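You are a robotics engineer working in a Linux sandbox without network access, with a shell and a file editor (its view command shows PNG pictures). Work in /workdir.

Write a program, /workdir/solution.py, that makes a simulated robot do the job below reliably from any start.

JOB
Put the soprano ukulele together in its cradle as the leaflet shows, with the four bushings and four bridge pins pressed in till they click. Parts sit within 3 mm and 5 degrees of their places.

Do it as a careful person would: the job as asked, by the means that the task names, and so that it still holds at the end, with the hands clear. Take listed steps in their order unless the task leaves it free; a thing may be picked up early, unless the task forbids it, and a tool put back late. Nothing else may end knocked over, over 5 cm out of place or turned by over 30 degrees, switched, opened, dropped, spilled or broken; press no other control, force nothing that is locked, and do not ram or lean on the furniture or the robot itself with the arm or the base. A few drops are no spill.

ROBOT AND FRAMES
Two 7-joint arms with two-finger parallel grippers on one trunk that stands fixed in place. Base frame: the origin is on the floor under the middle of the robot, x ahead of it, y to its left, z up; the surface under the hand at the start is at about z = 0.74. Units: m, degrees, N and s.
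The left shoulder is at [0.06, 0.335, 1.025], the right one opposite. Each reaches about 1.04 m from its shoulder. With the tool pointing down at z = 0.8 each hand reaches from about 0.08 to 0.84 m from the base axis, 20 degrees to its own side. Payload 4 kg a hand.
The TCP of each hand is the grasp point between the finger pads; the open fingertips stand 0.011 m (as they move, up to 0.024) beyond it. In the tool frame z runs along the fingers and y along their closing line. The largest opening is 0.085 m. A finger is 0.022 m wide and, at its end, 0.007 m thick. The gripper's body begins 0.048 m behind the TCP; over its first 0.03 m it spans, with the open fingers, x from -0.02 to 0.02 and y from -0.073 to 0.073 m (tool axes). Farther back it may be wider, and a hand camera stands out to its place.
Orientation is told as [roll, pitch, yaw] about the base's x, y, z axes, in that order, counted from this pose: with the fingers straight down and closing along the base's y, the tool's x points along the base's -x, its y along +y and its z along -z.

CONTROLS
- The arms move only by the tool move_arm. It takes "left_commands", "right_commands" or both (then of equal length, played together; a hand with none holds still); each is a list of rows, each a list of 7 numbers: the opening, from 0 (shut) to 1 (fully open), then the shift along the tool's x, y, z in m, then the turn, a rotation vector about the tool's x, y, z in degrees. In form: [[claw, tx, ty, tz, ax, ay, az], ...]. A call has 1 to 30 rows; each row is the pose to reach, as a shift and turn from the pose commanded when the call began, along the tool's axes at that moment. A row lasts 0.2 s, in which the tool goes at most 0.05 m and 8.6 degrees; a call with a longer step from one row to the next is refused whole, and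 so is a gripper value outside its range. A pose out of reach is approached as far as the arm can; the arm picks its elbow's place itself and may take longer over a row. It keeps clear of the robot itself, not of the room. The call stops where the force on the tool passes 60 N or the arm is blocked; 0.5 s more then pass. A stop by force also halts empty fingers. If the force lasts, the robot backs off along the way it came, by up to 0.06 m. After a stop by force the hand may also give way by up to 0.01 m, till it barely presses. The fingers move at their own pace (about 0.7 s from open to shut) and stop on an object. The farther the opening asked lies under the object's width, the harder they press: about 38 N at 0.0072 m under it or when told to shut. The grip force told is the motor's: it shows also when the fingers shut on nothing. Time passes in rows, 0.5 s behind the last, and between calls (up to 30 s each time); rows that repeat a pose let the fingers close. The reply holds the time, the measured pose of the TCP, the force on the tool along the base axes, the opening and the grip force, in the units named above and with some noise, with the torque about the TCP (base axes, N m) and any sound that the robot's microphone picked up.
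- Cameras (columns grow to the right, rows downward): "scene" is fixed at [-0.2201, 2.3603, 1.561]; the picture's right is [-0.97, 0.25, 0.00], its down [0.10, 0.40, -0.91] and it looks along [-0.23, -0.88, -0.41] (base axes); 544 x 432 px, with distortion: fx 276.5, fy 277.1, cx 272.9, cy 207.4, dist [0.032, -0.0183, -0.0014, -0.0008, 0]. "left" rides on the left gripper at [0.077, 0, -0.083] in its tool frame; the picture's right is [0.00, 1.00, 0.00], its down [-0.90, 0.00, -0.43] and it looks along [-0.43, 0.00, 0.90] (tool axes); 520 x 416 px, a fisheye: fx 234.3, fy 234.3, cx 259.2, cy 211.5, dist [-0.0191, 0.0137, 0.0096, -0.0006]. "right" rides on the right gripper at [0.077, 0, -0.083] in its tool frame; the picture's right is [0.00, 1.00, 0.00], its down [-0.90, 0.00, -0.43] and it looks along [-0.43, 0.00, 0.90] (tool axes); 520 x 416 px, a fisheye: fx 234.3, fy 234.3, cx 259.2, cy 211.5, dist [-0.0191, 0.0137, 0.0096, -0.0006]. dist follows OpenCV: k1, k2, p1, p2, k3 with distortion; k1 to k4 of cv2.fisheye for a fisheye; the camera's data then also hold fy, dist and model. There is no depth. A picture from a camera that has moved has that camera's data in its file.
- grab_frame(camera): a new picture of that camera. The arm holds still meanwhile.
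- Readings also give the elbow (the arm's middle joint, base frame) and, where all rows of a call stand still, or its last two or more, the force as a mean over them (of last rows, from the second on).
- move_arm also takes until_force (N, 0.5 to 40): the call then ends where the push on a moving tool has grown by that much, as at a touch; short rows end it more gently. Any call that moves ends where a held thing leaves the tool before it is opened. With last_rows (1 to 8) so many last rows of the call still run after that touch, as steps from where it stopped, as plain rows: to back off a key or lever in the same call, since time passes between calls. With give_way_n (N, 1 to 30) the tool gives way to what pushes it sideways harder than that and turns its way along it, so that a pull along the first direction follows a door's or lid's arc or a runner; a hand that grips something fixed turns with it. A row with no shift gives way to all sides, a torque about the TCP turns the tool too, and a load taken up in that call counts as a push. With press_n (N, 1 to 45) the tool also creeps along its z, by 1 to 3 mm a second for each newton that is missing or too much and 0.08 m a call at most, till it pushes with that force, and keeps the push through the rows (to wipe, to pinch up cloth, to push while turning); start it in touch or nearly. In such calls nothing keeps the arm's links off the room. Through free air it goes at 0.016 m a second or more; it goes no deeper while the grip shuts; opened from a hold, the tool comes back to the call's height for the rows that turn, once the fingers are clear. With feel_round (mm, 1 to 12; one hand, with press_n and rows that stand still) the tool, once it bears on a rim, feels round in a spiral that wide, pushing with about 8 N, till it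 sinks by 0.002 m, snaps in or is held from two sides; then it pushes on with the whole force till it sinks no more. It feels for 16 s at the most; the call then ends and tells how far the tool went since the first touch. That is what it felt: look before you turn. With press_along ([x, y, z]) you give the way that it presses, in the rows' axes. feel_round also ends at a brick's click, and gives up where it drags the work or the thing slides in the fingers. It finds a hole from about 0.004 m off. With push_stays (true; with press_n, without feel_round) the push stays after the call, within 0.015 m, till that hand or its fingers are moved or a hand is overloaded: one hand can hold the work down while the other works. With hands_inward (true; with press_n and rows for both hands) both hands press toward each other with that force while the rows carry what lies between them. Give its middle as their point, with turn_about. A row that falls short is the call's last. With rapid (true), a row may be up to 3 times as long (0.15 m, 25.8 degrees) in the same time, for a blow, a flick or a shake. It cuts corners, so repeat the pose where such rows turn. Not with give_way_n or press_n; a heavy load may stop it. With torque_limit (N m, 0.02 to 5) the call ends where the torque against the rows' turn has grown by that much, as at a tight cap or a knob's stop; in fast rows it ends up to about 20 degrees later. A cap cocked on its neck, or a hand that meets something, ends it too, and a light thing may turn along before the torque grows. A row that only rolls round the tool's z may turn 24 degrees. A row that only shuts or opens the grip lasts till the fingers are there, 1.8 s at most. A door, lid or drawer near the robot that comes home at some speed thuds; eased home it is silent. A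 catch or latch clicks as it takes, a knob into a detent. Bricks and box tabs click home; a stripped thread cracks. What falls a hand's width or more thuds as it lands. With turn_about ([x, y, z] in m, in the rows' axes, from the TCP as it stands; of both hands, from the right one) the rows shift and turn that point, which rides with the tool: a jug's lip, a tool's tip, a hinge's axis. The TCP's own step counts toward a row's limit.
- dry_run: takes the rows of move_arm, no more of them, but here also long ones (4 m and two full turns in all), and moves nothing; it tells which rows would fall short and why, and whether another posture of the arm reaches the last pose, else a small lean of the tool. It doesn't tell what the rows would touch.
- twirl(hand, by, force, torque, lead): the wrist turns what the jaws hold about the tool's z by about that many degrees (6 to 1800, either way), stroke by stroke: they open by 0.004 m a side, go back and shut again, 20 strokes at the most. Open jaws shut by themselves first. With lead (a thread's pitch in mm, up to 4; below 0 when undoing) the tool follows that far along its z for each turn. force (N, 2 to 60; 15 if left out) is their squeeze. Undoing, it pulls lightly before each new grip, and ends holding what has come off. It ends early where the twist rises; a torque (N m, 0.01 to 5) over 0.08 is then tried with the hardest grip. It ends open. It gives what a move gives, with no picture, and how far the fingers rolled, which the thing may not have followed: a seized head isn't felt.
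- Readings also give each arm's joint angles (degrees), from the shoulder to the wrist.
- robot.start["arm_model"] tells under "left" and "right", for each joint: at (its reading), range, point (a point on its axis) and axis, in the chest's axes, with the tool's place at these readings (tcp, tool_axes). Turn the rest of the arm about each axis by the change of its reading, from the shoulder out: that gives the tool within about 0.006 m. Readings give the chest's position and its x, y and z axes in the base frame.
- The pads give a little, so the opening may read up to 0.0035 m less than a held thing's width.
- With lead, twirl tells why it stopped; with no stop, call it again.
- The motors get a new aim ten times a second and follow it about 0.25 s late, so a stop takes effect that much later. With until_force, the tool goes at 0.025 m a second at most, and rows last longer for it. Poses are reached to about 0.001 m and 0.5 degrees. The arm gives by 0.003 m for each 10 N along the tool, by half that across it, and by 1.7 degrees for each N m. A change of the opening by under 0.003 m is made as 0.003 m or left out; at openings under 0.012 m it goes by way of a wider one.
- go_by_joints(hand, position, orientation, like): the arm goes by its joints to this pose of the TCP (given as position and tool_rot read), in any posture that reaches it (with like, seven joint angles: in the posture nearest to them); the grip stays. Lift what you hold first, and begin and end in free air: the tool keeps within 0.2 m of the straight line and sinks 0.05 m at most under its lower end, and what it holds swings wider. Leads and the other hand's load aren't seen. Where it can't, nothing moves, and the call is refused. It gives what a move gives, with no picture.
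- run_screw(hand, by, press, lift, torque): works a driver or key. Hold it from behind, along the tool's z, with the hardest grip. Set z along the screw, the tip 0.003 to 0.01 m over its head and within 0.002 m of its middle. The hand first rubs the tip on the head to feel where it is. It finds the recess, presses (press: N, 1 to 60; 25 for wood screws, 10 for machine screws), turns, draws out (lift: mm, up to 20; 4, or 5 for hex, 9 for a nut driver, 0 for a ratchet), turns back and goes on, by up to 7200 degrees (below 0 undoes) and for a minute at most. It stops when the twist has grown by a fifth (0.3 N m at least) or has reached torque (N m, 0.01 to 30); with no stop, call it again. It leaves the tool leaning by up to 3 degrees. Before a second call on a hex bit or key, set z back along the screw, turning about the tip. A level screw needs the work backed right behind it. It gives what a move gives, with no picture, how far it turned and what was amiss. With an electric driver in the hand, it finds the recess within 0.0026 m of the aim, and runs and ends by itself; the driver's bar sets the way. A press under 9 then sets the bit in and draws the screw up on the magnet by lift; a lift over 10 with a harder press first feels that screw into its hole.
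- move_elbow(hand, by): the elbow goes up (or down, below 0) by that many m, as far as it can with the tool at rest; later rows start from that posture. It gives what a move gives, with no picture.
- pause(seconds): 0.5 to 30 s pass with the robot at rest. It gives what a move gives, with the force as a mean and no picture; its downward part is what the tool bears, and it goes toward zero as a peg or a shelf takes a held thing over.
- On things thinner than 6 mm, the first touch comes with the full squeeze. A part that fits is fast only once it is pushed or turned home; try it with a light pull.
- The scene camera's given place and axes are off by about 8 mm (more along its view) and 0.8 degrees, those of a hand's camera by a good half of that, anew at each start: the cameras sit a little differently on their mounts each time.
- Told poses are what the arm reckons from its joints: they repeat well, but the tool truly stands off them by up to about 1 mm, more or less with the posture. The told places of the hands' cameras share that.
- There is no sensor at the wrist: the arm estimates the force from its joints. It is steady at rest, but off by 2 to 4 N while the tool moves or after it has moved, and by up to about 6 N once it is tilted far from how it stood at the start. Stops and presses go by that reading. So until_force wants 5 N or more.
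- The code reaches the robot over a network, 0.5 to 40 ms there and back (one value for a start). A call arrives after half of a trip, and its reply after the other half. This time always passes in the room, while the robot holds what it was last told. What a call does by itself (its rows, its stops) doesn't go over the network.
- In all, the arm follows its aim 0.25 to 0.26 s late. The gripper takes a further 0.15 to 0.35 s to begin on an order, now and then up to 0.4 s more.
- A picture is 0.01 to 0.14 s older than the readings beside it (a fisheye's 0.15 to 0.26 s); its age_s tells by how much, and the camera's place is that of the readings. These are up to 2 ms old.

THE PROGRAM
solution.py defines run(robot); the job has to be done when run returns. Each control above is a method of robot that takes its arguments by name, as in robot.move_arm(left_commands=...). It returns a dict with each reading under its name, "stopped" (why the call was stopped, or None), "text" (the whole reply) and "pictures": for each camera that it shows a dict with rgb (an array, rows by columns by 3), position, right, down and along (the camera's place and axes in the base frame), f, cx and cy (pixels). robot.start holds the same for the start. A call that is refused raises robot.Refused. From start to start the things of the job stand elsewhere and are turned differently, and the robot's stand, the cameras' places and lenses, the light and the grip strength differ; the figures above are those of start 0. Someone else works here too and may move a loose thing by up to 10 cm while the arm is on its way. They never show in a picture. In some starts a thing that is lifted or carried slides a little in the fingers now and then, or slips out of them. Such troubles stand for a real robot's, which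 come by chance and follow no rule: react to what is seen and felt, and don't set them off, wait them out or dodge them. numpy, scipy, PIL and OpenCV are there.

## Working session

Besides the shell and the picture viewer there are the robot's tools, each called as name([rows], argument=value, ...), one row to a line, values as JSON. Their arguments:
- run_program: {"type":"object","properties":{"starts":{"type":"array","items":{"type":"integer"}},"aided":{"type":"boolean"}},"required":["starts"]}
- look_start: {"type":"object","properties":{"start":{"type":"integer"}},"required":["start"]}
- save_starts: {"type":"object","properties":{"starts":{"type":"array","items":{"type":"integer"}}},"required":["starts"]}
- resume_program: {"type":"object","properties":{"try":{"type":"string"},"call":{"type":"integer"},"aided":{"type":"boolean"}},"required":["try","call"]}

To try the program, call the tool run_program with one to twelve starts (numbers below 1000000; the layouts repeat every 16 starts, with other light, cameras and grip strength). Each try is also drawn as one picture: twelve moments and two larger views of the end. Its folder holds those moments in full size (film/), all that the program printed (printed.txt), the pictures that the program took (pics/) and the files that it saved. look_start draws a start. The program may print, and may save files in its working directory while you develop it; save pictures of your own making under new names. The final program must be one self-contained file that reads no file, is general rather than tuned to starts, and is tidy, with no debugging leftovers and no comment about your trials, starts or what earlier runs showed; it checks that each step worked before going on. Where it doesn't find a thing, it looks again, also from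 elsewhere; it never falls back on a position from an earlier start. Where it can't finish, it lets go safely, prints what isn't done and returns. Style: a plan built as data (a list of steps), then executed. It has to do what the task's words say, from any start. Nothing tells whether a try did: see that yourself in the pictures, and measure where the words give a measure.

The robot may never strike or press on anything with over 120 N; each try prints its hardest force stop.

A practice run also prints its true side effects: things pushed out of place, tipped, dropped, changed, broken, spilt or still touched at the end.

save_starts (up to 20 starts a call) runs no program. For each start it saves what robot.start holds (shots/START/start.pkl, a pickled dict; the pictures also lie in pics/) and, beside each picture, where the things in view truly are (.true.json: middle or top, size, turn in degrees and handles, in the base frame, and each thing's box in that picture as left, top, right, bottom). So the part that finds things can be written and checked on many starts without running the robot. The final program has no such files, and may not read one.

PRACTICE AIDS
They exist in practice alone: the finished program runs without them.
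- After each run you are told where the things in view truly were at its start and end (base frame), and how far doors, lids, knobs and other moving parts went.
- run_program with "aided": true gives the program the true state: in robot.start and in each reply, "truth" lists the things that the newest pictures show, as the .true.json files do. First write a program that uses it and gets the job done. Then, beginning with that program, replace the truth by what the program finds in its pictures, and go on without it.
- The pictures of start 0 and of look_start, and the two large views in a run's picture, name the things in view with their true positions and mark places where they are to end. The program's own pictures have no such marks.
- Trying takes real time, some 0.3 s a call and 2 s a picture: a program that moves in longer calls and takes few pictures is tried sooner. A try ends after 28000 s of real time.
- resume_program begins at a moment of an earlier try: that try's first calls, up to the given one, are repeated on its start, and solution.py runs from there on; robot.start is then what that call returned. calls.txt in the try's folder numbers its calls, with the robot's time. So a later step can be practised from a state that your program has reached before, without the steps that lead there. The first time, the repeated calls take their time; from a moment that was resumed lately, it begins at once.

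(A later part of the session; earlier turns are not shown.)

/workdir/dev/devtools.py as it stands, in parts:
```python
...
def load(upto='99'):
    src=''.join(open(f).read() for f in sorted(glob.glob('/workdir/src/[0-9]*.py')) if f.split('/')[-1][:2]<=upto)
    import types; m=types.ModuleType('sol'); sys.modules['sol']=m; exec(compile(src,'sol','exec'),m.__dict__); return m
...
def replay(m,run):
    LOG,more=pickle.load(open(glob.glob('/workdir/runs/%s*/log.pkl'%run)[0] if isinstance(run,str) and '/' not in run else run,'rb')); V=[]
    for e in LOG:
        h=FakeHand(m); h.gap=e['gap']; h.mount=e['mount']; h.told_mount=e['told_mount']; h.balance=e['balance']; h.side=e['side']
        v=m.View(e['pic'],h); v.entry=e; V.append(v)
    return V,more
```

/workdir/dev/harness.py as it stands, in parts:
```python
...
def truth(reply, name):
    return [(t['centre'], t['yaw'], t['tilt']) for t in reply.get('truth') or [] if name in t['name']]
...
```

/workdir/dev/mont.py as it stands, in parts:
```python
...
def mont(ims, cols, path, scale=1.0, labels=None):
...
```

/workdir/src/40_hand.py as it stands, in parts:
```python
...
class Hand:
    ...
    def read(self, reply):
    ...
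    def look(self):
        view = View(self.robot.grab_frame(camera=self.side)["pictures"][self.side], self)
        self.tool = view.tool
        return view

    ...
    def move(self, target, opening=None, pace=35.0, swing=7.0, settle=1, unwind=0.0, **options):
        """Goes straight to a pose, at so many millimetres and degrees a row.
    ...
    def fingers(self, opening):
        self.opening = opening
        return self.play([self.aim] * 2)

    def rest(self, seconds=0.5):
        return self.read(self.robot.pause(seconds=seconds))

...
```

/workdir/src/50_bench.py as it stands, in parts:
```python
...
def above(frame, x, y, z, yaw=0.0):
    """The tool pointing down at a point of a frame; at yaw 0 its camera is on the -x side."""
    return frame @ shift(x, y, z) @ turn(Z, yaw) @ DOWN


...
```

```bash
cd /workdir; cat src/30_shapes.py src/35_search.py
```

```text
# ---------------------------------------------------------------- the kit's shapes
# Every part has its own frame: x across the strings, y toward the tail, z up, origin on its top.

def line(a, b, count, mix, kind, trim=1.5):
    """Edge points from a to b in a level plane; outward is to the right of the way."""
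    a, b = np.array(a, float), np.array(b, float)
    along = unit(b - a)
    points = np.linspace(a + trim * along, b - trim * along, count)
    return Edges(points, np.tile(along, (count, 1)), np.tile(np.cross(along, Z), (count, 1)), mix, kind)


def circle(x, y, radius, count, mix, kind):
    a = np.arange(count) * 2 * np.pi / count
    outward = np.c_[np.cos(a), np.sin(a), 0 * a]
    return Edges(radius * outward + (x, y, 0), np.cross(Z, outward), outward, mix, kind)


def rectangle(x, y0, y1, mix, kind, count):
    return [line((-x, y0, 0), (x, y0, 0), count, mix, kind), line((x, y1, 0), (-x, y1, 0), count, mix, kind),
            line((x, y0, 0), (x, y1, 0), 3, mix, kind, 0.9), line((-x, y1, 0), (-x, y0, 0), 3, mix, kind, 0.9)]


def mirrored(points):
    points = np.array(points, float)
    return np.vstack([points, points * (-1, 1, 1)])


def prism(half_outline, top, bottom):
    return mirrored([(x, y, z) for x, y in half_outline for z in (top, bottom)])


def rounded(sections):
    """A solid with a flat top through half ellipses, each given as (y, half width, depth)."""
    return mirrored([(width * np.cos(a), y, -depth * np.sin(a))
                     for y, width, depth in sections for a in np.radians(range(0, 91, 15))])


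def lathed(profile, x=0.0, y=0.0):
    a = np.arange(24) * np.pi / 12
    return np.vstack([np.c_[x + r * np.cos(a), y + r * np.sin(a), z + 0 * a] for r, z in profile])


def merged(marks):
    """The same marks, those of one mix and kind joined."""
    kinds = dict.fromkeys((m.mix, m.kind) for m in marks)
    return [Edges(*(np.vstack([m[k] for m in marks if (m.mix, m.kind) == key]) for k in range(3)), *key)
            for key in kinds]


def finger_shape(gap):
    """The outline of the open fingertips, in the tool's frame turned over."""
    marks, tip = [], fingertip(gap)
    for side in (-1, 1):
        inner, outer = side * gap / 2, side * (gap / 2 + 8.3)
        for a, b, outward, count in (((-8, inner, tip), (5, inner, tip), Z, 8),
                                     ((-11, inner, tip - 3), (-11, inner, tip - 19), -side * Y, 8),
                                     ((8.3, inner + 2 * side, tip), (8.3, outer - 2 * side, tip), Z, 3)):
            points = np.linspace(a, b, count)
            marks.append(Edges(apply(DOWN, points), apply(DOWN, np.tile(unit(points[1] - points[0]), (count, 1))),
                               apply(DOWN, np.tile(outward, (count, 1))), RED, RISE))
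    return Shape(marks=merged(marks))


STRINGS = (-19.5, -6.5, 6.5, 19.5)
POSTS = [(x, y) for y in (-207.95, -243.25) for x in (16.25, -16.25)]

BODY_OUTLINE = [(0, -72.4), (20, -71.5), (40, -66), (53, -56), (59, -44), (61, -30), (58.6, -15), (53.6, 0),
                (50, 20), (52, 30), (59.6, 45), (69.4, 60), (77.4, 75), (83.4, 90), (84.5, 105), (82, 120),
                (74.6, 135), (65, 145), (52, 153), (34, 158), (0, 161)]
ROSETTE = [circle(0, 0, 21.75, 40, GREY, RISE), circle(0, 0, 24.9, 50, GREY, DARK_LINE),
           circle(0, 0, 32.5, 60, GREY, DARK_LINE)]
MORTISE = [line((10.85, -58.85, 0), (-10.85, -58.85, 0), 10, GREY, RISE, 2),
           line((7.2, -72, 0), (10.85, -58.85, 0), 6, GREY, RISE, 2),
           line((-10.85, -58.85, 0), (-7.2, -72, 0), 6, GREY, RISE, 2)]
BODY_HOLES = [circle(x, 112, 2.03, 12, GREY, RISE) for x in STRINGS]
BODY = Shape(marks=merged(ROSETTE + MORTISE + BODY_HOLES))

NECK_SOLIDS = [
    Solid(rounded([(0, 21.05, 17), (-171.8, 17.3, 13.5)]), WOOD),
    Solid(mirrored([(6.4, 0, 0), (10.6, 13.95, 0), (3.7, 0, -39), (7.6, 12.5, -39)]), WOOD),
    Solid(rounded([(0, 21.05, 39), (-10, 20.8, 39), (-38, 20.2, 17)])),
    Solid(prism([(17.3, -171), (17.3, -184)], 0, -14)),
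    Solid(prism([(17.3, -183), (25.75, -194.5), (28.6, -262.5), (13, -268.35), (0, -270.6)], -3.15, -13), WOOD),
]
NECK_KEYS = [Solid(prism([(47.5, y - 8), (47.5, y + 8)], -16, -24)) for y in (-207.95, -243.25)]
NECK_DOWELS = [Solid(lathed([(1.8, 0), (1.8, 4.6), (1.1, 5.6)], 0, y), WOOD, RISE) for y in (-26.0, -92.8)]
NECK = Shape(NECK_SOLIDS + NECK_KEYS, spacing=3.0)
DOWELS = Shape(NECK_DOWELS, spacing=0.8)

FRETS = [345 * (1 - 2 ** (-k / 12)) for k in range(1, 16)]
FRETBOARD = Shape([Solid(prism([(17.25, 0), (21.9, 211)], 0, -5), GREY, RISE)],
                  merged([line((-14, y, 0.5), (14, y, 0.5), 6, GREY, BRIGHT_LINE) for y in FRETS]
                         + [circle(0, y, 2.1, 12, GREY, RISE) for y in (78.85, 145.6)]), 4.0)

BRIDGE = Shape([Solid(prism([(35.9, -12.85), (35.9, 12.85)], 0, -8), GREEN, RISE)],
               merged([circle(x, 5, 2.2, 10, RED, RISE) for x in STRINGS]
                      + [circle(x, 0, 2.0, 10, RED, RISE) for x in (-31, 31)]
                      + rectangle(27.5, -8.8, -5.1, RED, RISE, 14)))

NUT = Shape(marks=merged(rectangle(17, -2.45, 2.45, BONE, FALL, 16)))
SADDLE = Shape(marks=merged(rectangle(26.8, -1.45, 1.45, BONE, FALL, 24)))

BUSHING = Shape([Solid(lathed([(5.75, 0), (5.75, -6)]), BRASS), Solid(lathed([(6.65, -5.3), (6.65, -6.9)]), BRASS)],
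                [circle(0, 0, 3.05, 14, BRASS, RISE)], 1.0)

# A pin's origin is the middle of its ball; it points down.
PIN_LENGTH = 21.2
PIN = Shape([Solid(lathed([(3.45 * np.cos(a), 3.7 * np.sin(a)) for a in np.radians(range(-75, 91, 15))]), BONE),
             Solid(lathed([(2.9, -3.9), (2.9, -4.9)]), BONE),
             Solid(lathed([(1.85, -3), (1.55, -18.2), (0.9, -PIN_LENGTH)]), BONE)], spacing=0.8)


# ---------------------------------------------------------------- searching in pictures

class Plot:
    """A level rectangle of the room, divided into square cells, on which pictures are laid out."""

    def __init__(self, frame, x_range, y_range, cell):
        self.frame, self.cell, self.corner = frame, cell, np.array([x_range[0], y_range[0]], float)
        x, y = np.meshgrid(np.arange(*x_range, cell), np.arange(*y_range, cell))
        self.points = apply(frame, np.dstack([x, y, 0 * x]))

    def place(self, column, row, yaw=0.0):
        return self.frame @ shift(*(self.corner + np.array([column, row]) * self.cell)) @ turn(Z, yaw)

    def stencil(self, polygons, yaw, rim):
        """Some polygons turned about their origin, and a band of a width round them."""
        size = int((max(norm(np.array(p)).max() for p in polygons) + rim) / self.cell) + 2
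        inner = np.zeros((2 * size + 1,) * 2, np.uint8)
        for polygon in polygons:
            corners = np.array(polygon) @ turn(Z, yaw)[:2, :2].T / self.cell + size
            cv2.fillPoly(inner, [np.int32(corners * 16)], 1, shift=4)
        distance = cv2.distanceTransform(1 - inner, cv2.DIST_L2, 3) * self.cell
        return np.float32(inner), np.float32((distance > 0) & (distance <= rim))

    def best(self, scores, yaws, count, apart):
        """The best places in a stack of score maps, one map for each yaw: (score, pose)."""
        top, found = np.max(scores, 0), []
        for _ in range(count):
            row, column = np.unravel_index(top.argmax(), top.shape)
            yaw = yaws[np.argmax([s[row, column] for s in scores])]
            found.append((float(top[row, column]), self.place(column, row, yaw)))
            cv2.circle(top, (int(column), int(row)), int(apart / self.cell), -9, -1)
        return found


def mean_under(stencil, values, seen):
    """The mean of the seen values under a stencil, wherever it is put; unseen parts count for little."""
    total, area = (cv2.filter2D(np.float32(a), -1, stencil, borderType=cv2.BORDER_CONSTANT)
                   for a in (values * seen, seen))
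    return total / np.maximum(area, 0.6 * stencil.sum())


def disc(radius, x=0.0, y=0.0):
    return lathed([(radius, 0)], x, y)[:, :2]


def both_sides(half_outline):
    return np.vstack([half_outline, np.array(half_outline)[::-1] * (-1, 1)])


def spot_body(view, height, near=None):
    """The likeliest place of the pale top with its dark sound hole: (score, pose)."""
    if near is None:
        plot, yaws = Plot(shift(z=height), (200, 1000), (-550, 550), 3.0), np.arange(-180, 180, 6)
    else:
        plot, yaws = Plot(near, (-130, 130), (-120, 200), 1.0), np.arange(-6, 7, 1.5)
    colours, seen = view.colours(plot.points)
    light = np.log(colours[..., 0] + colours[..., 1] + 8)
    light -= np.median(light[seen])
    hole, ring = plot.stencil([disc(19)], 0, 32)
    darkness = mean_under(ring, light, seen) - mean_under(hole, light, seen)
    scores = []
    for yaw in yaws:
        top, round_it = plot.stencil([both_sides(BODY_OUTLINE)], yaw, 15)
        paleness = mean_under(top, light, seen) - mean_under(round_it, light, seen)
        scores.append(np.minimum(paleness + 0.3 * darkness, 2 * darkness))
    return plot.best(scores, yaws, 1, 50)[0]
```

```bash
cd /workdir; cat src/40_hand.py src/50_bench.py
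```

```text
# ---------------------------------------------------------------- arms and hands

class Trouble(Exception):
    """A step did not work out."""


class Arm:
    """The joints of one arm, for choosing postures that are far from their limits."""

    EASY = np.array([-10, 55, -35, 70, 30, 65, 0])
    SCALE = np.array([120, 120, 50, 200, 80, 200, 500])
    LOW = np.array([-110, 0, -110, 24, -120, 22, -155])
    HIGH = np.array([90, 95, 60, 130, 120, 102, 155])

    def __init__(self, model, chest):
        self.at, self.range = np.array(model["at"]), np.array(model["range"])
        self.points = np.array(model["point"]) * 1000 + chest
        self.axes = unit(np.array(model["axis"]))
        self.tool = pose(np.array(model["tcp"]) * 1000 + chest,
                         Rotation.from_matrix(np.array(model["tool_axes"]).T).as_matrix())
        self.shoulder = self.points[1]
        self.wrist = apply(inv(self.tool), self.points[5])
        self.hand_sense = np.sign(self.axes[6] @ self.tool[:3, 2])

    def forward(self, joints):
        T = np.eye(4)
        for point, axis, angle in zip(self.points, self.axes, joints - self.at):
            step = turn(axis, angle)
            step[:3, 3] = point - step[:3, :3] @ point
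            T = T @ step
        return T @ self.tool

    def stretch(self, tool):
        """How far the wrist is from the shoulder."""
        return norm(apply(tool, self.wrist) - self.shoulder)

    def posture(self, tool, seeds=None):
        """The easiest joint angles for a pose of the tool, and how awkward they are."""
        def strain(joints):
            miss = as_six(inv(tool) @ self.forward(joints))
            beyond = np.maximum(self.LOW - joints, 0) + np.maximum(joints - self.HIGH, 0)
            return np.r_[miss[:3], 3 * miss[3:], (joints - self.EASY) / self.SCALE, beyond / 8]

        if seeds is None:
            seeds = [np.r_[self.EASY[:6], roll] for roll in (-120, 0, 120)]
        low, high = self.range[:, 0] + 3, self.range[:, 1] - 3
        best = min((optimize.least_squares(strain, np.clip(seed, low + 1, high - 1), bounds=(low, high),
                                           ftol=1e-3, max_nfev=40) for seed in seeds), key=lambda r: r.cost)
        return best.x, 2 * best.cost


class Hand:
    """One arm with its gripper and camera."""

    def __init__(self, robot, side):
        self.robot, self.side = robot, side
        start = robot.start
        self.arm = Arm(start["arm_model"][side], np.array(start["chest position"]) * 1000)
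        self.offset = np.zeros(3)       # from the arm's readings to the places told for its camera
        self.balance = np.ones(3)
        self.read(start)
        self.aim, self.opening = self.tool, min(self.gap, 85)
        self.first_view = View(start["pictures"][side], self)
        self.told_mount = inv(self.tool) @ self.first_view.told
        self.mount = self.told_mount

    def read(self, reply):
        rotation = Rotation.from_euler("xyz", reply[f"{self.side}_tool_rot"], degrees=True).as_matrix()
        self.tool = pose(np.array(reply[f"{self.side}_position"]) * 1000 + self.offset, rotation) @ DOWN
        self.gap = reply[f"{self.side}_finger_gap"] * 1000
        self.force = np.array(reply[f"{self.side}_ft_force"])
        self.joints = np.array(reply[f"{self.side}_joint angles"])
        self.reply = reply
        return reply

    def look(self):
        view = View(self.robot.grab_frame(camera=self.side)["pictures"][self.side], self)
        self.tool = view.tool
        return view

    def learn_told_mount(self, readings, views):
        """Finds how the places told for the camera follow from the arm's readings."""
        terms = np.vstack([np.c_[T[:3, :3], np.eye(3)] for T in readings] + [0.05 * np.eye(6)[3:]])
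        gaps = np.concatenate([view.told[:3, 3] - T[:3, 3] for T, view in zip(readings, views)] + [np.zeros(3)])
        answer = np.linalg.lstsq(terms, gaps, rcond=None)[0]
        turns = Rotation.from_matrix([(inv(T) @ view.told)[:3, :3] for T, view in zip(readings, views)])
        self.told_mount = self.mount = pose(answer[:3], turns.mean().as_matrix())
        self.offset, self.aim = self.offset + answer[3:], pose(answer[3:]) @ self.aim
        self.tool = views[-1].tool

    def play(self, path, **options):
        """Runs rows through some poses, and keeps track of the pose that the arm now aims at."""
        rows = [[self.opening / 85, *(as_six(inv(self.aim) @ T) * [0.001, 0.001, 0.001, 1, 1, 1]).tolist()]
                for T in path]
        reply = self.read(self.robot.move_arm(**{f"{self.side}_commands": rows}, **options))
        self.aim = path[-1]
        if reply["stopped"] or "press_n" in options:
            self.aim = self.tool
        elif norm(self.force) < 6:
            off = as_six(inv(self.aim) @ self.tool)
            self.aim = self.aim @ nudge(off * (1.0 if norm(off[:3]) > 0.9 or norm(off[3:]) > 1 else 0.4))
        return reply

    def move(self, target, opening=None, pace=35.0, swing=7.0, settle=1, unwind=0.0, **options):
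        """Goes straight to a pose, at so many millimetres and degrees a row.

        unwind is a whole turn of the wrist, either way, that is added to the shortest roll.
        """
        if opening is not None:
            self.opening = opening
        start = self.aim
        way = inv(start) @ target
        roll = roll_of(way)
        tilt = as_six(way @ turn(Z, -roll))
        roll += unwind
        count = int(np.ceil(max(norm(tilt[:3]) / pace, np.hypot(norm(tilt[3:]), roll) / swing, 1e-3)))
        path = [start @ nudge(tilt * k / count) @ turn(Z, roll * k / count) for k in range(1, count + 1)]
        path += [target] * settle
        for first in range(0, len(path), 30):
            rows = path[first:first + 30]
            reply = self.play(rows, **options)
            miss = gap_between(self.tool, rows[-1])
            if reply["stopped"] or miss[0] > 12 or miss[1] > 1.5:
                break
        return reply

    def swing_to(self, target, opening=None, **options):
        """Goes straight to a pose, rolling the way round that the last joint allows."""
        roll = roll_of(inv(self.tool) @ target)
        unwind = 0.0
        if abs(self.joints[6] + self.arm.hand_sense * roll) > 110 or abs(roll) > 90:
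            wanted = self.arm.hand_sense * (self.arm.posture(target)[0][6] - self.joints[6])
            unwind = 360.0 * round((wanted - roll) / 360)
        return self.move(target, opening, unwind=unwind, **options)

    def travel(self, target, height, opening=None):
        """Goes up to a height, over to a pose and down to it."""
        top = max(height, target[2, 3])
        if self.tool[2, 3] < height - 3:
            self.move(self.in_reach(at_height(self.aim, height), 719), settle=0)
        self.swing_to(self.in_reach(at_height(target, top), 719), opening, settle=0)
        self.move(target, pace=20)
        if gap_between(self.tool, target)[0] > 5 or gap_between(self.tool, target)[1] > 3:
            raise Trouble(f"the {self.side} hand did not get where it was sent")

    def jump(self, target, joints=None):
        """Goes by its joints to a pose, in an easy posture."""
        if joints is None:
            joints = self.arm.posture(target)[0]
        angles = Rotation.from_matrix((target @ DOWN)[:3, :3]).as_euler("xyz", degrees=True)
        self.read(self.robot.go_by_joints(hand=self.side, orientation=angles.tolist(), like=joints.tolist(),
                                          position=((target[:3, 3] - self.offset) / 1000).tolist()))
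        self.aim = self.tool

    def fingers(self, opening):
        self.opening = opening
        return self.play([self.aim] * 2)

    def rest(self, seconds=0.5):
        return self.read(self.robot.pause(seconds=seconds))

    def in_reach(self, tool, stretch=700):
        """The pose, drawn level toward the shoulder as far as needed."""
        while self.arm.stretch(tool) > stretch:
            tool = pose(5 * unit((self.arm.shoulder - apply(tool, self.arm.wrist)) * (1, 1, 0))) @ tool
        return tool

    def leaning(self, tool, pivot, stretch=716, pitching=6):
        """The pose, leaned about a point of the tool as far as needed to reach it, mostly by pitching."""
        def leaned(angles):
            return tool @ pose(pivot) @ nudge(np.r_[0, 0, 0, angles, 0]) @ inv(pose(pivot))

        angles = np.zeros(2)
        while self.arm.stretch(leaned(angles)) > stretch and norm(angles) < 40:
            slope = np.array([self.arm.stretch(leaned(angles + d)) - self.arm.stretch(leaned(angles))
                              for d in 0.1 * np.eye(2)])
            angles -= 0.25 * unit(slope * (1, pitching))
        return leaned(angles)


# ---------------------------------------------------------------- the bench and the cameras

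BOARD, TABLE = -55.2, -68.2     # heights, like all others, from the top of the body
CLEAR = 55.0                    # an empty hand passes over everything with its TCP this high
SPRUCE = np.array([163, 134, 84])


def above(frame, x, y, z, yaw=0.0):
    """The tool pointing down at a point of a frame; at yaw 0 its camera is on the -x side."""
    return frame @ shift(x, y, z) @ turn(Z, yaw) @ DOWN


class Bench:
    """The two hands and what they know of the work."""

    def __init__(self, robot):
        self.hands = {side: Hand(robot, side) for side in ("left", "right")}
        self.body = None

    def height(self, z):
        return self.body[2, 3] + z

    def park(self, hand):
        side = 1 if hand.side == "left" else -1
        spot = shift(400, side * 480, self.height(200)) @ turn(Z, side * 45) @ DOWN
        if gap_between(hand.tool, spot)[0] > 20:
            hand.travel(spot, self.height(120))

    def take_hand(self, side):
        """One hand, with the other out of its way."""
        for other in self.hands.values():
            if other.side != side:
                self.park(other)
        return self.hands[side]

    def find_body(self):
        top = 740 - TABLE
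        score, body = max((spot_body(hand.first_view, top) for hand in self.hands.values()), key=lambda f: f[0])
        for hand in self.hands.values():
            if score < 0.6:
                hand.move(shift(550, 150 * np.sign(hand.tool[1, 3]), 1080) @ DOWN)
                score, body = spot_body(hand.look(), top)
        if score < 0.6:
            raise Trouble("the body is not in sight")
        self.body = body

    def tune_camera(self, side):
        """Learns how a camera sits on its hand and how it renders colours, from views of the body."""
        hand = self.take_hand(side)
        sign = 1 if side == "left" else -1
        readings, views = [], []
        for x, y, z, yaw, lean in ((50, 0, 90, 0, 0), (0, 50, 70, 90, 0), (0, 20, 110, 90, 20), (-40, 0, 70, 180, 0)):
            spot = above(self.body, x, sign * (y + 40), z, sign * yaw) @ turn(Y, lean)
            hand.travel(hand.in_reach(spot), self.height(CLEAR), 85)
            hand.rest()
            readings.append(hand.tool)
            views.append(hand.look())
        hand.learn_told_mount(readings, views)

        colours, seen = views[0].colours(Plot(self.body, (-45, 45), (40, 100), 3).points)
        hand.balance = hand.balance * SPRUCE / np.median(colours[seen], 0)
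        fingers = [(view, finger_shape(view.gap), lambda x: inv(hand.mount @ nudge(x)) @ DOWN) for view in views]
        x, _ = refine(fingers, [4, 4, 2, 0, 0, 0], (16, 12, 8, 5, 3))
        hand.mount = hand.mount @ nudge(x)

        body = spot_body(views[0], self.height(0), self.body)[1]
        marks = [(view, BODY, lambda x, tool=view.tool: inv(tool @ hand.mount @ nudge(x)) @ body @ nudge(x[6:]))
                 for view in views]
        x, counts = refine(marks + fingers, [5, 5, 5, 0.6, 0.6, 0.6, 5, 5, 3, 0, 0, 3], (10, 8, 6, 4, 3, 2, 2))
        print('cal', side, as_six(inv(hand.told_mount) @ hand.mount @ nudge(x)), x[6:], np.array(counts).round().tolist(), hand.balance)
        seen, fitting = np.sum(counts, 0)
        if fitting < 0.6 * seen:
            raise Trouble(f"the {side} camera's views of the body do not agree")
        hand.mount, self.body = hand.mount @ nudge(x), body @ nudge(x[6:])
```

```bash
cd /workdir; cat dev/build.sh dev/harness.py dev/devtools.py dev/e12.py dev/mont.py
```

```text
#!/bin/bash
# usage: build.sh upto extra...
cd /workdir; up=$1; shift
files=$(ls src/[0-9]*.py | awk -v u=$up '{n=substr($0,5,2); if (n<=u) print}')
cat $files "$@" > solution.py; python3 -m py_compile solution.py && wc -l solution.py


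# ---- dev harness
import pickle as _pk, time as _tm
np.set_printoptions(precision=2, suppress=True, linewidth=170)
LOG = []
def extra(r):
    return [l for l in r['text'].split('\n') if not l.startswith(('left_', 'right_', 'chest', 't:')) and 'joints allow' not in l]
_look = Hand.look
def _logged_look(self, *a, **k):
    g = self.robot.grab_frame(camera=self.side)
    view = View(g['pictures'][self.side], self)
    self.tool = view.tool
    view.entry = dict(side=self.side, pic=g['pictures'][self.side], gap=self.gap, truth=g.get('truth'), mount=self.mount, told_mount=self.told_mount, balance=self.balance, t=self.reply.get('t'), n=len(LOG))
    LOG.append(view.entry)
    return view
Hand.look = _logged_look
def dump(**more):
    _pk.dump((LOG, more), open('log.pkl', 'wb'))
def truth(reply, name):
    return [(t['centre'], t['yaw'], t['tilt']) for t in reply.get('truth') or [] if name in t['name']]
def say(h, tag):
    r = h.reply
    print('%-10s t%.1f' % (tag, r['t']), h.tool[:3, 3], 'F', h.force, 'gap %.1f' % h.gap, 'grip', r[h.side + '_grip_force'], r['stopped'] or '', extra(r) or '')
class _Counting:
    """wraps the robot: counts calls"""
    def __init__(s, robot): s._r = robot; s.n = 0; s.start = robot.start; s.Refused = robot.Refused
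    def __getattr__(s, k):
        f = getattr(s._r, k)
        def g(*a, **kw):
            r = f(*a, **kw); s.n += 1; return r
        return g
def save_state(b, name):
    robots = {k: (h.robot, h.reply, h.first_view) for k, h in b.hands.items()}
    for h in b.hands.values(): h.robot = h.reply = h.first_view = None
    d = dict(b.__dict__); d['hands'] = {k: {**h.__dict__, 'arm': h.arm.__dict__} for k, h in b.hands.items()}
    _pk.dump(d, open(name + '.pkl', 'wb'))
    for k, h in b.hands.items(): h.robot, h.reply, h.first_view = robots[k]
    print('STATE', name, 'call', getattr(robots['left'][0], 'n', '?'))
def load_state(robot, path, cls=None):
    cls = cls or Bench
    d = _pk.load(open(path, 'rb')); b = cls.__new__(cls); b.__dict__.update(d); b.hands = {}
    r = robot.pause(seconds=0.5)
    for k, hd in d['hands'].items():
        h = Hand.__new__(Hand); h.__dict__.update(hd); h.arm = Arm.__new__(Arm); h.arm.__dict__.update(hd['arm']); h.robot = robot; h.read(r); h.aim = hd.get('aim', h.tool); b.hands[k] = h
    return b
def rel(A, B): return as_six(inv(A) @ B)
def aim(hand, eye, target, up=Z, rise=15):
    """tool pose whose camera is at eye, target `rise` deg above the optical axis; image-down roughly along `up`"""
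    a = unit(np.array(target, float) - eye); r = unit(np.cross(up, a)); d = np.cross(a, r)
    C = pose(eye, np.c_[r, d, a]) @ turn(X, -rise)
    return C @ inv(hand.mount)
import sys, glob, pickle, numpy as np, cv2
sys.path.insert(0,'/workdir/dev')
from mont import mont
np.set_printoptions(precision=2,suppress=True,linewidth=170)
def load(upto='99'):
    src=''.join(open(f).read() for f in sorted(glob.glob('/workdir/src/[0-9]*.py')) if f.split('/')[-1][:2]<=upto)
    import types; m=types.ModuleType('sol'); sys.modules['sol']=m; exec(compile(src,'sol','exec'),m.__dict__); return m
def overlay(m,view,items,sc=3,pad=12,box=None,gamma=0.7,size=None):
    pts=[]
    for shape,T in items:
        place=m.inv(view.camera)@T
        for e in shape.edges(m.inv(place)[:3,3]):
            if len(e.points)==0: continue
            L=m.apply(place,e.points); pts.append(view.lens(L)[view.sees(L)])
    px=np.vstack(pts) if pts else np.zeros((0,2))
    if box is None and len(px)==0: box=(0,0,519,415)
    if box is None: lo=np.maximum(px.min(0)-pad,0).astype(int); hi=np.minimum(px.max(0)+pad,[519,415]).astype(int)
    else: lo,hi=np.array(box[:2]),np.array(box[2:])
    if size: sc=size/max(hi-lo)
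    im=cv2.resize((255*(view.rgb[lo[1]:hi[1],lo[0]:hi[0]]/255.)**gamma).astype(np.uint8),None,fx=sc,fy=sc,interpolation=cv2.INTER_CUBIC)
    for q in ((px-lo+0.5)*sc-0.5): cv2.circle(im,(int(round(q[0]*16)),int(round(q[1]*16))),9,(0,255,255),-1,cv2.LINE_AA,4)
    return im
class FakeHand:
    def __init__(s,m,cal=None):
        s.told_mount=m.pose((76.8,0,-83),np.array([[0,1,0],[-0.90259,0,-0.43051],[-0.43051,0,0.90259]]).T)
        s.mount=s.told_mount@m.nudge(np.r_[cal[:3]*1000,np.degrees(cal[3:])]) if cal is not None else s.told_mount
        s.gap=85.; s.balance=np.ones(3)
def survey(m):
    S=pickle.load(open('/workdir/runs/004_start3/survey.pkl','rb')); p,c,dp=pickle.load(open('/workdir/dev/geo3.pkl','rb'))
    H={k:FakeHand(m,c[k]) for k in c}; D={}
    for s in S:
        H[s['side']].gap=s['gap']*1000; v=m.View(s['pic'],H[s['side']]); D[s['name']]=v
        if s['name'] in dp: v.told=m.pose(dp[s['name']][:3])@v.told@m.nudge(np.r_[0,0,0,np.degrees(dp[s['name']][3:]/1000)])
    return D
def shapefit(m,views,make,par,free,reaches=(4,3,2,2,2),verbose=True,sig=3):
    """make(par)->(shape,T); shape parameters by re-matching: point motion from solids' corners is approximated by nearest outline"""
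    par=dict(par)
    for reach in reaches:
        shape,T=make(par); rows=[]; rs=[]; ws=[]
        alts=[make({**par,k:par[k]+0.05}) for k in free]
        for v in views:
            place=m.inv(v.camera)@T
            P,q,n,w=m.match_edges(v,shape,place,reach)
            if len(P)==0: continue
            px=v.lens(m.apply(place,P)); r=((px-q)*n).sum(1); J=[]
            for sh,T2 in alts:
                pl=m.inv(v.camera)@T2; E=sh.edges(m.inv(pl)[:3,3])
                P2=v.lens(m.apply(pl,np.vstack([e.points for e in E])))
                k=np.linalg.norm(px[:,None]-P2[None],axis=2).argmin(1); d=((P2[k]-px)*n).sum(1)
                J.append(np.where(abs(d)<0.4,d,0)/0.05)
            rows.append(np.array(J).T); rs.append(r); ws.append(w)
        J=np.vstack(rows); r=np.concatenate(rs); w0=np.concatenate(ws); st=np.zeros(len(free))
        for wd in (0.8,0.5,0.3,0.25):
            w=3*w0/(1+((r+J@st)/(wd*reach))**2)**2; H=J.T@(w[:,None]*J)+np.eye(len(free))/sig**2
            st=-np.linalg.solve(H,J.T@(w*r))
        for k,s in zip(free,st): par[k]+=s
    sg=np.sqrt(np.diag(np.linalg.inv(H)))
    if verbose: print(' '.join('%s=%.2f(%.2f)'%(k,par[k],s) for k,s in zip(free,sg)),'n',len(r),'score %.2f'%((w0*(abs(r)<0.8)).sum()/len(r)))
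    return par
class FakeRobot:
    def __init__(s,k): s.start=pickle.load(open('/workdir/shots/%d/start.pkl'%k,'rb'))
def start_truth(k):
    import json; out={}
    for c in ('scene','left','right'):
        for t in json.load(open('/workdir/shots/%d/pics/000_%s.true.json'%(k,c)))['things']:
            if t['centre'] not in [u['centre'] for u in out.get(t['name'],[])]: out.setdefault(t['name'],[]).append(t)
    return out
def true_body(m,k):
    b=np.array(start_truth(k)['soprano ukulele body'][0]['centre'])*1000
    return m.shift(b[0],b[1]-44.4,b[2]+24.2)
def replay(m,run):
    LOG,more=pickle.load(open(glob.glob('/workdir/runs/%s*/log.pkl'%run)[0] if isinstance(run,str) and '/' not in run else run,'rb')); V=[]
    for e in LOG:
        h=FakeHand(m); h.gap=e['gap']; h.mount=e['mount']; h.told_mount=e['told_mount']; h.balance=e['balance']; h.side=e['side']
        v=m.View(e['pic'],h); v.entry=e; V.append(v)
    return V,more
def run(robot):
    robot = _Counting(robot); robot.n = 361
    b = load_state(robot, '/workdir/runs/014_start14/saddle.pkl'); R, L = b.hands['right'], b.hands['left']
    try:
        bridge = b.bridge
        for n, (x, y) in enumerate([(627, 448), (696, 426)]):
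            views = []
            for dx, dy in ((70, 0), (10, 30)):
                L.travel(shift(x + dx, y + dy, 800) @ DOWN, b.height(CLEAR), 40); L.rest(); views.append(L.look())
            best = max((fit(views, PIN, shift(x, y, 743.5) @ turn(Z, a) @ shift(x=-8.7) @ turn(Y, -83), [2, 2, 2, 8, 0.5, 0], (6, 4, 3, 2, 2), pivot=(0, 0, -9)) for a in range(0, 360, 20)), key=lambda f: f.score)
            pin = best.pose; a = heading(-pin[:3, 2]); print('pin', pin[:3, 3], a, best.score)
            tip = fingertip(7)
            grip = above(pose(pin[:3, 3]) @ turn(Z, a), -7, 0, tip - 3.0)
            L.travel(shift(z=12) @ grip, b.height(20), 20); L.rest(); views.append(L.look())
            f = fit(views, PIN, pin, [1, 1, 1, 3, 0.5, 0], NEAR, pivot=(0, 0, -9)); pin = f.pose; a = heading(-pin[:3, 2]); print('pin', pin[:3, 3], a, f.score)
            grip = above(pose(pin[:3, 3]) @ turn(Z, a), -7, 0, tip - 3.0)
            L.move(grip, pace=3, until_force=8); say(L, 'at'); L.look(); L.fingers(0); say(L, 'shut'); held = inv(L.tool) @ pin
            L.move(shift(z=10) @ L.aim, pace=4); L.rest(); say(L, 'lift')
            f = fit([L.look()], PIN, L.tool @ held, [.3, .7, .7, 5, 2, 0], (4, 3, 2, 2)); print('held', rel(L.tool @ held, f.pose), f.score, truth(L.reply, 'pin'))
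            held = inv(L.tool) @ f.pose; print('held six', held[:3, 3], held[:3, 2])
            goal = bridge @ shift(STRINGS[3 - n], 5, 4.9)
            # tool z toward -y, pin vertical
            for spin in (0, 90, 180, 270):
                T = goal @ turn(Z, spin) @ inv(held)
                if T[1, 2] < -0.9: break
            goal = goal @ turn(Z, spin + 20); T = goal @ inv(held); print('insert', T[:3, 2], T[:3, 0], L.arm.posture(T))
            mid = above(b.body, 0, 200, 70, 110)
            L.move(at_height(L.aim, b.height(70))); L.swing_to(mid); say(L, 'mid'); print(L.joints)
            L.move(shift(0, 20, 45) @ T); L.move(shift(z=20) @ T, pace=10); L.rest(); say(L, 'hover'); print(L.joints)
            v = L.look()
            f = fit([v], PIN, L.tool @ held, [.3, .7, .7, 5, 2, 0], (4, 3, 2, 2)); print('held', rel(L.tool @ held, f.pose), f.score, truth(L.reply, 'pin'))
            g = fit([v], BRIDGE, bridge, [1, 1, .3, 0, 0, .1], NEAR); print('bridge', rel(bridge, g.pose), g.score)
            if n == 0:
                E = aim(R, apply(goal, (-40, -130, 110)), goal[:3, 3], up=-Z, rise=-5); print('R', rel(b.body, E), R.arm.posture(E))
                R.travel(E, b.height(120)); R.rest()
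            R.look()
            for z in (17, 14, 11, 8):
                L.move(shift(z=z) @ T, pace=1.5, until_force=6); say(L, 'z%d' % z); print('    ', rel(goal, L.tool @ held))
            L.look(); R.look(); L.fingers(16); R.look(); L.move(shift(0, 20, 40) @ L.aim); print(truth(L.reply, 'pin'))
            L.move(mid)
        for n in range(2):
            goal = bridge @ shift(STRINGS[3 - n], 5, 4.9 + 3.7); tip = 24.3
            L.travel(above(goal, 0, 0, tip + 14, 90), b.height(50), 0); L.rest(); say(L, 'over')
            for z in range(4, -14, -2):
                L.move(above(goal, 0, 0, tip + z, 90), pace=1, settle=2); say(L, 'z%d' % z); print('     tip', apply(inv(goal) @ L.tool, Z * tip))
                if L.force[2] > 30: break
            L.move(above(goal, 0, 0, tip + 20, 90)); R.look(); print(truth(L.reply, 'pin'))
    finally:
        dump(body=b.body)
import sys, pickle, numpy as np, cv2
def mont(ims, cols, path, scale=1.0, labels=None):
    ims=[cv2.resize(np.ascontiguousarray(i),None,fx=scale,fy=scale,interpolation=cv2.INTER_CUBIC) if scale!=1 else np.ascontiguousarray(i).copy() for i in ims]
    h=max(i.shape[0] for i in ims); w=max(i.shape[1] for i in ims)
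    rows=(len(ims)+cols-1)//cols
    W=np.zeros((rows*h,cols*w,3),np.uint8)
    for k,i in enumerate(ims):
        if i.ndim==2: i=np.dstack([i]*3)
        if labels: cv2.putText(i,str(labels[k]),(3,14),cv2.FONT_HERSHEY_SIMPLEX,0.5,(255,255,0),1)
        W[(k//cols)*h:(k//cols)*h+i.shape[0],(k%cols)*w:(k%cols)*w+i.shape[1]]=i
    cv2.imwrite(path,W[:,:,::-1])
```

```bash
cd /workdir; python3 - <<'E'
s=open('dev/e12.py').read()
a=s.index("            if n == 0:\n"); b=s.index("            for z in (17, 14")
s=s[:a]+s[b:]
s=s.replace("L.look(); R.look(); L.fingers(16); R.look(); L.move","L.look(); L.fingers(16); L.look(); L.move")
s=s.replace("L.move(above(goal, 0, 0, tip + 20, 90)); R.look();","L.move(above(goal, 0, 0, tip + 20, 90)); L.look();")
s=s.replace("    finally:","        L.move(above(bridge, 0, 40, 50, 90), 60); L.rest(); L.look(); print(truth(L.reply, 'pin'))\n    finally:")
open('dev/e12.py','w').write(s)
E
sed -i "/print('cal', side/d" src/50_bench.py; dev/build.sh 50 dev/harness.py dev/e12.py
```

```text
845 solution.py
```

resume_program(try="014", call=361, aided=true)

```text
refused: try: one of 005_start3, 006_start1, 006_start8, 007_start14, 008_start14, 009_start14, 010_start14, 011_start14, 012_start14, 013_start14, 014_start14, 015_start14
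```

resume_program(try="014_start14", call=361, aided=true)

```text
start 14: the program ran to its end; ended at 543 s after 105 calls; force stops 0; side effects: none; picture: runs/016_start14/film.png
truly, at the start (base frame, m): ukulele neck middle [0.778, -0.125, 0.779], turned -90.0 degrees; fretboard middle [0.785, 0.171, 0.765], turned -90.0 degrees; bone nut middle [0.775, -0.315, 0.766], turned -90.0 degrees; bridge middle [0.77, 0.35, 0.765], turned -90.0 degrees; bone saddle middle [0.61, 0.31, 0.766], turned -90.0 degrees; bridge pin middle [0.541, 0.429, 0.743], turned -96.0 degrees; bridge pin middle [0.526, 0.309, 0.743], turned 159.0 degrees; tuner bushing middle [0.58, -0.28, 0.764], turned -90.0 degrees; tuner bushing middle [0.61, -0.325, 0.764], turned -90.0 degrees; tuner bushing middle [0.64, -0.28, 0.764], turned -90.0 degrees; tuner bushing middle [0.67, -0.325, 0.764], turned -90.0 degrees; soprano ukulele body middle [0.633, 0.155, 0.784], turned -90.0 degrees; ukulele workboard middle [0.685, 0.02, 0.767], turned -90.0 degrees
truly, at the end (base frame, m): ukulele neck middle [0.634, -0.09, 0.794], turned -90.0 degrees; fretboard middle [0.741, 0.128, 0.755], turned -100.0 degrees; bone nut middle [0.634, -0.136, 0.81], turned -90.0 degrees; bridge middle [0.63, 0.219, 0.812], turned -89.0 degrees; bone saddle middle [0.63, 0.216, 0.817], turned -76.0 degrees; bridge pin middle [0.526, 0.309, 0.743], turned 159.0 degrees; bridge pin middle [0.696, 0.426, 0.743], turned 153.0 degrees; tuner bushing middle [0.649, -0.169, 0.81], turned -90.0 degrees; tuner bushing middle [0.617, -0.169, 0.81], turned -90.0 degrees; tuner bushing middle [0.64, -0.28, 0.764], turned -90.0 degrees; tuner bushing middle [0.67, -0.325, 0.764], turned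 -90.0 degrees; soprano ukulele body middle [0.632, 0.156, 0.784], turned -89.0 degrees; ukulele workboard middle [0.685, 0.02, 0.767], turned -90.0 degrees; ukulele leaflet middle [0.958, 0.097, 0.873], turned -91.0 degrees; teal t-shirt middle [0.658, -0.63, 0.772], its own corners (two of the hem, then the upper outer ends) [[0.579, -0.635, 0.741], [0.651, -0.626, 0.741], [0.708, -0.729, 0.741], [0.603, -0.554, 0.741]], the middle of its top edge [0.742, -0.653, 0.745], 20% lying open
91] F [-1.3 -1.6  0.7] gap 0.0 grip 26.8  
     [-0.05 -0.21 11.57 -0.27  0.11 -0.08]
z8         t500.1 [630.86 252.94 840.21] F [-0.4 -1.1  1.9] gap 0.0 grip 26.6  
     [ 0.1  -0.08  7.82  0.2   0.01 -0.06]
[([0.651, 0.226, 0.822], 117.0, 24)]
over       t508.7 [654.36 224.74 863.01] F [-0.2  0.   0.8] gap 0.0 grip 26.4  
z4         t511.6 [654.76 224.54 857.81] F [0.  0.3 8.2] gap 0.0 grip 26.2  
     tip [0.64 0.36 8.19]
z2         t512.9 [655.16 224.54 857.31] F [-0.1  0.3 10.6] gap 0.0 grip 27.5  
     tip [1.08 0.36 7.69]
z0         t514.2 [655.56 224.44 856.91] F [ 0.   0.6 11.5] gap 0.0 grip 26.7  
     tip [1.52 0.26 7.29]
z-2        t515.5 [656.06 224.44 856.31] F [ 0.   1.  14.2] gap 0.0 grip 26.4  
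     tip [2.07 0.3  6.69]
z-4        t516.9 [656.36 224.44 855.91] F [ 0.2  1.2 15.1] gap 0.0 grip 26.6  
     tip [2.37 0.3  6.29]
z-6        t518.2 [656.86 224.64 852.61] F [ 2.1  2.3 13.2] gap 0.0 grip 26.6  
     tip [2.87 0.5  2.99]
z-8        t519.5 [656.86 224.64 852.51] F [ 1.2  2.5 16.2] gap 0.0 grip 26.8  
     tip [2.91 0.5  2.89]
z-10       t520.8 [656.96 224.64 852.41] F [ 0.2  2.7 19.1] gap 0.0 grip 26.4  
     tip [3.01 0.5  2.79]
z-12       t522.1 [657.06 224.54 852.41] F [-0.8  3.  21.9] gap 0.0 grip 26.2  
     tip [3.11 0.4  2.79]
[([0.711, 0.177, 0.802], 109.0, 10)]
over       t525.7 [641.06 224.04 863.81] F [ 3.2 -0.1  1.9] gap 0.0 grip 26.0  
z4         t528.8 [641.56 224.74 853.61] F [1.1 0.9 1.9] gap 0.0 grip 26.4  
     tip [0.35 0.61 3.99]
z2         t530.4 [640.86 224.54 851.91] F [1.9 0.3 1.7] gap 0.0 grip 26.0  
     tip [-0.35  0.42  2.29]
z0         t531.9 [641.16 224.14 849.31] F [1.  0.9 2. ] gap 0.0 grip 26.9  
     tip [-0.05  0.02 -0.31]
z-2        t533.2 [641.06 223.94 847.21] F [-0.4  0.7  2.8] gap 0.0 grip 26.9  
     tip [-0.15 -0.18 -2.41]
z-4        t534.5 [641.36 224.04 845.41] F [-0.1  0.7  2.4] gap 0.0 grip 26.6  
     tip [ 0.15 -0.09 -4.21]
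z-6        t535.8 [641.46 223.84 843.51] F [0.  0.9 3.5] gap 0.0 grip 26.4  
     tip [ 0.25 -0.29 -6.11]
z-8        t537.1 [641.16 223.54 843.41] F [-0.9  1.9  6.1] gap 0.0 grip 23.2  
     tip [-0.01 -0.63 -6.21]
z-10       t538.5 [641.36 223.54 843.31] F [-0.9  1.6  7. ] gap 0.0 grip 23.1  
     tip [ 0.23 -0.63 -6.31]
z-12       t539.8 [641.66 223.44 843.21] F [-0.5  1.2 10. ] gap 0.0 grip 23.0  
     tip [ 0.58 -0.73 -6.41]
[([0.526, 0.309, 0.743], 159.0, 90), ([0.72, 0.173, 0.756], 6.0, 90)]
[([0.526, 0.309, 0.743], 159.0, 90), ([0.72, 0.173, 0.756], 6.0, 90)]
```

```bash
cd /workdir; cat runs/016_start14/printed.txt | head -60; python3 - <<'E'
import sys; sys.path.insert(0,'dev')
from devtools import *
m=load(); V,more=replay(m,'016'); print(len(V))
mont([(255*(v.rgb/255)**0.7).astype(np.uint8) for v in V],5,'v/a.png',0.6,labels=list(range(len(V))))
E
```

```text
pin [626.06 440.51 744.54] 76.09369935467706 0.8777329184396185
pin [625.97 440.59 744.87] 76.38522559100078 0.727547796836239
at         t427.0 [624.56 433.34 766.91] F [0.1 0.8 3.9] gap 20.0 grip 0.0  
shut       t428.5 [624.56 433.34 766.91] F [0.1 0.8 3.9] gap 7.3 grip 33.3  
lift       t430.8 [624.06 433.34 777.21] F [0.1 1.3 1.7] gap 7.3 grip 33.2  
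held [ 0.09  0.5  -0.41  0.48 -0.52 -0.  ] 0.6175902426995482 [([0.541, 0.429, 0.743], -96.0, 83), ([0.526, 0.309, 0.743], 159.0, 90), ([0.627, 0.448, 0.753], 148.0, 84), ([0.696, 0.426, 0.743], 153.0, 84)]
held six [-7.72  0.9  21.98] [ 1.   -0.01 -0.09]
insert [ 0.41 -0.91 -0.09] [ 0.03 -0.09  1.  ] (array([-55.76,  93.24, -60.94,  88.97, -30.53,  37.42, 133.42]), np.float64(1.1888249733036909))
mid        t434.2 [632.76 311.04 877.41] F [0.6 0.  2.5] gap 7.3 grip 32.8  
[ -4.5  44.7 -12.   72.6   9.5  63.6  61.7]
hover      t440.1 [646.26 244.24 851.71] F [-0.7 -0.1  2.7] gap 6.7 grip 32.3  
[-57.5  94.  -65.9  90.5 -23.2  34.7 125.9]
held [ 0.06 -1.28 -0.39  0.99  1.37 -0.  ] 0.8639045120945636 [([0.541, 0.429, 0.743], -96.0, 83), ([0.526, 0.309, 0.743], 159.0, 90), ([0.655, 0.224, 0.834], 130.0, 1), ([0.696, 0.426, 0.743], 153.0, 84)]
bridge [-0.93  0.71 -0.07  0.    0.    0.  ] 0.3079015047098972
z17        t441.5 [646.16 244.24 848.91] F [-0.8  0.   2.5] gap 6.7 grip 32.3  
     [ 0.37 -0.23 17.61  0.19  0.07  0.22]
z14        t442.8 [646.16 244.34 846.41] F [-1.2  0.7  5. ] gap 6.7 grip 32.7  
     [ 0.44 -0.27 15.15  0.15  0.17  0.21]
z11        t444.1 [646.16 244.24 846.51] F [-1.   0.6  3.4] gap 6.7 grip 32.9 stopped in row 4 (left hand): the force on the tool changed by as much as was asked; the commanded pose now lies on the row's line, as far along as the tool got ["stopped in row 4 (left hand): the force on the tool changed by as much as was asked; the commanded pose now lies on the row's line, as far along as the tool got"]
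     [ 0.36 -0.1  15.21 -0.18  0.07 -0.3 ]
z8         t445.5 [646.06 244.34 846.51] F [-1.   0.4  3.2] gap 6.7 grip 32.9 stopped in row 4 (left hand): the force on the tool changed by as much as was asked; the commanded pose now lies on the row's line, as far along as the tool got ["stopped in row 4 (left hand): the force on the tool changed by as much as was asked; the commanded pose now lies on the row's line, as far along as the tool got"]
     [ 0.49 -0.05 15.21 -0.19  0.07 -0.3 ]
[([0.651, 0.226, 0.822], 117.0, 24)]
pin [692.36 418.91 746.09] 61.255935561414276 0.9317277763055943
pin [692.35 418.93 746.27] 61.61488794512762 0.7800151533041045
at         t481.7 [690.16 411.84 777.81] F [-1.4 -0.1  3.1] gap 20.0 grip 0.1 stopped in row 5 (left hand): the force on the tool changed by as much as was asked; the commanded pose now lies on the row's line, as far along as the tool got ["stopped in row 5 (left hand): the force on the tool changed by as much as was asked; the commanded pose now lies on the row's line, as far along as the tool got"]
shut       t483.2 [690.16 411.84 777.71] F [-1.1 -0.2  1.9] gap 0.0 grip 26.3  
lift       t485.6 [690.06 411.84 787.01] F [-1.5  0.6  0.1] gap 0.0 grip 26.3  
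held [ 0.01  0.05 -0.05 -0.03  0.   -0.  ] 0.03979179254562267 [([0.541, 0.429, 0.743], -96.0, 83), ([0.526, 0.309, 0.743], 159.0, 90), ([0.696, 0.426, 0.743], 153.0, 84)]
held six [-7.37  1.75 31.41] [ 0.99 -0.01 -0.11]
insert [ 0.39 -0.91 -0.11] [ 0.04 -0.1   0.99] (array([-57.49,  92.19, -60.7 ,  90.04, -27.38,  38.7 , 130.8 ]), np.float64(1.1271129703899918))
mid        t489.3 [632.86 311.74 878.01] F [0.6 1.9 1.5] gap 0.0 grip 26.2  
[ -5.9  45.  -15.   72.5  12.   64.   59.9]
hover      t494.9 [630.96 253.24 852.81] F [-0.1 -0.6 -0.3] gap 0.0 grip 26.6  
[-59.3  93.3 -66.2  91.2 -18.9  36.4 122.1]
held [0. 0. 0. 0. 0. 0.] 0.0 [([0.541, 0.429, 0.743], -96.0, 83), ([0.526, 0.309, 0.743], 159.0, 90)]
bridge [-1.18  1.41 -0.22  0.    0.   -0.01] 0.5375877105951009
z17        t496.3 [630.66 252.84 848.71] F [-0.3 -1.   0.4] gap 0.0 grip 26.9  
     [ 0.09  0.15 16.26  0.22 -0.09 -0.06]
z14        t497.4 [630.76 252.84 846.41] F [-1.1 -1.5  1.2] gap 0.0 grip 27.1  
     [ 0.02 -0.02 14.07 -0.27  0.11 -0.08]
z11        t498.7 [630.96 252.84 843.91] F [-1.3 -1.6  0.7] gap 0.0 grip 26.8  
     [-0.05 -0.21 11.57 -0.27  0.11 -0.08]
z8         t500.1 [630.86 252.94 840.21] F [-0.4 -1.1  1.9] gap 0.0 grip 26.6  
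     [ 0.1  -0.08  7.82  0.2   0.01 -0.06]
[([0.651, 0.226, 0.822], 117.0, 24)]
over       t508.7 [654.36 224.74 863.01] F [-0.2  0.   0.8] gap 0.0 grip 26.4  
z4         t511.6 [654.76 224.54 857.81] F [0.  0.3 8.2] gap 0.0 grip 26.2  
     tip [0.64 0.36 8.19]
z2         t512.9 [655.16 224.54 857.31] F [-0.1  0.3 10.6] gap 0.0 grip 27.5  
     tip [1.08 0.36 7.69]
z0         t514.2 [655.56 224.44 856.91] F [ 0.   0.6 11.5] gap 0.0 grip 26.7  
     tip [1.52 0.26 7.29]
z-2        t515.5 [656.06 224.44 856.31] F [ 0.   1.  14.2] gap 0.0 grip 26.4  
     tip [2.07 0.3  6.69]
z-4        t516.9 [656.36 224.44 855.91] F [ 0.2  1.2 15.1] gap 0.0 grip 26.6  
     tip [2.37 0.3  6.29]
z-6        t518.2 [656.86 224.64 852.61] F [ 2.1  2.3 13.2] gap 0.0 grip 26.6  
     tip [2.87 0.5  2.99]
z-8        t519.5 [656.86 224.64 852.51] F [ 1.2  2.5 16.2] gap 0.0 grip 26.8  
19
```

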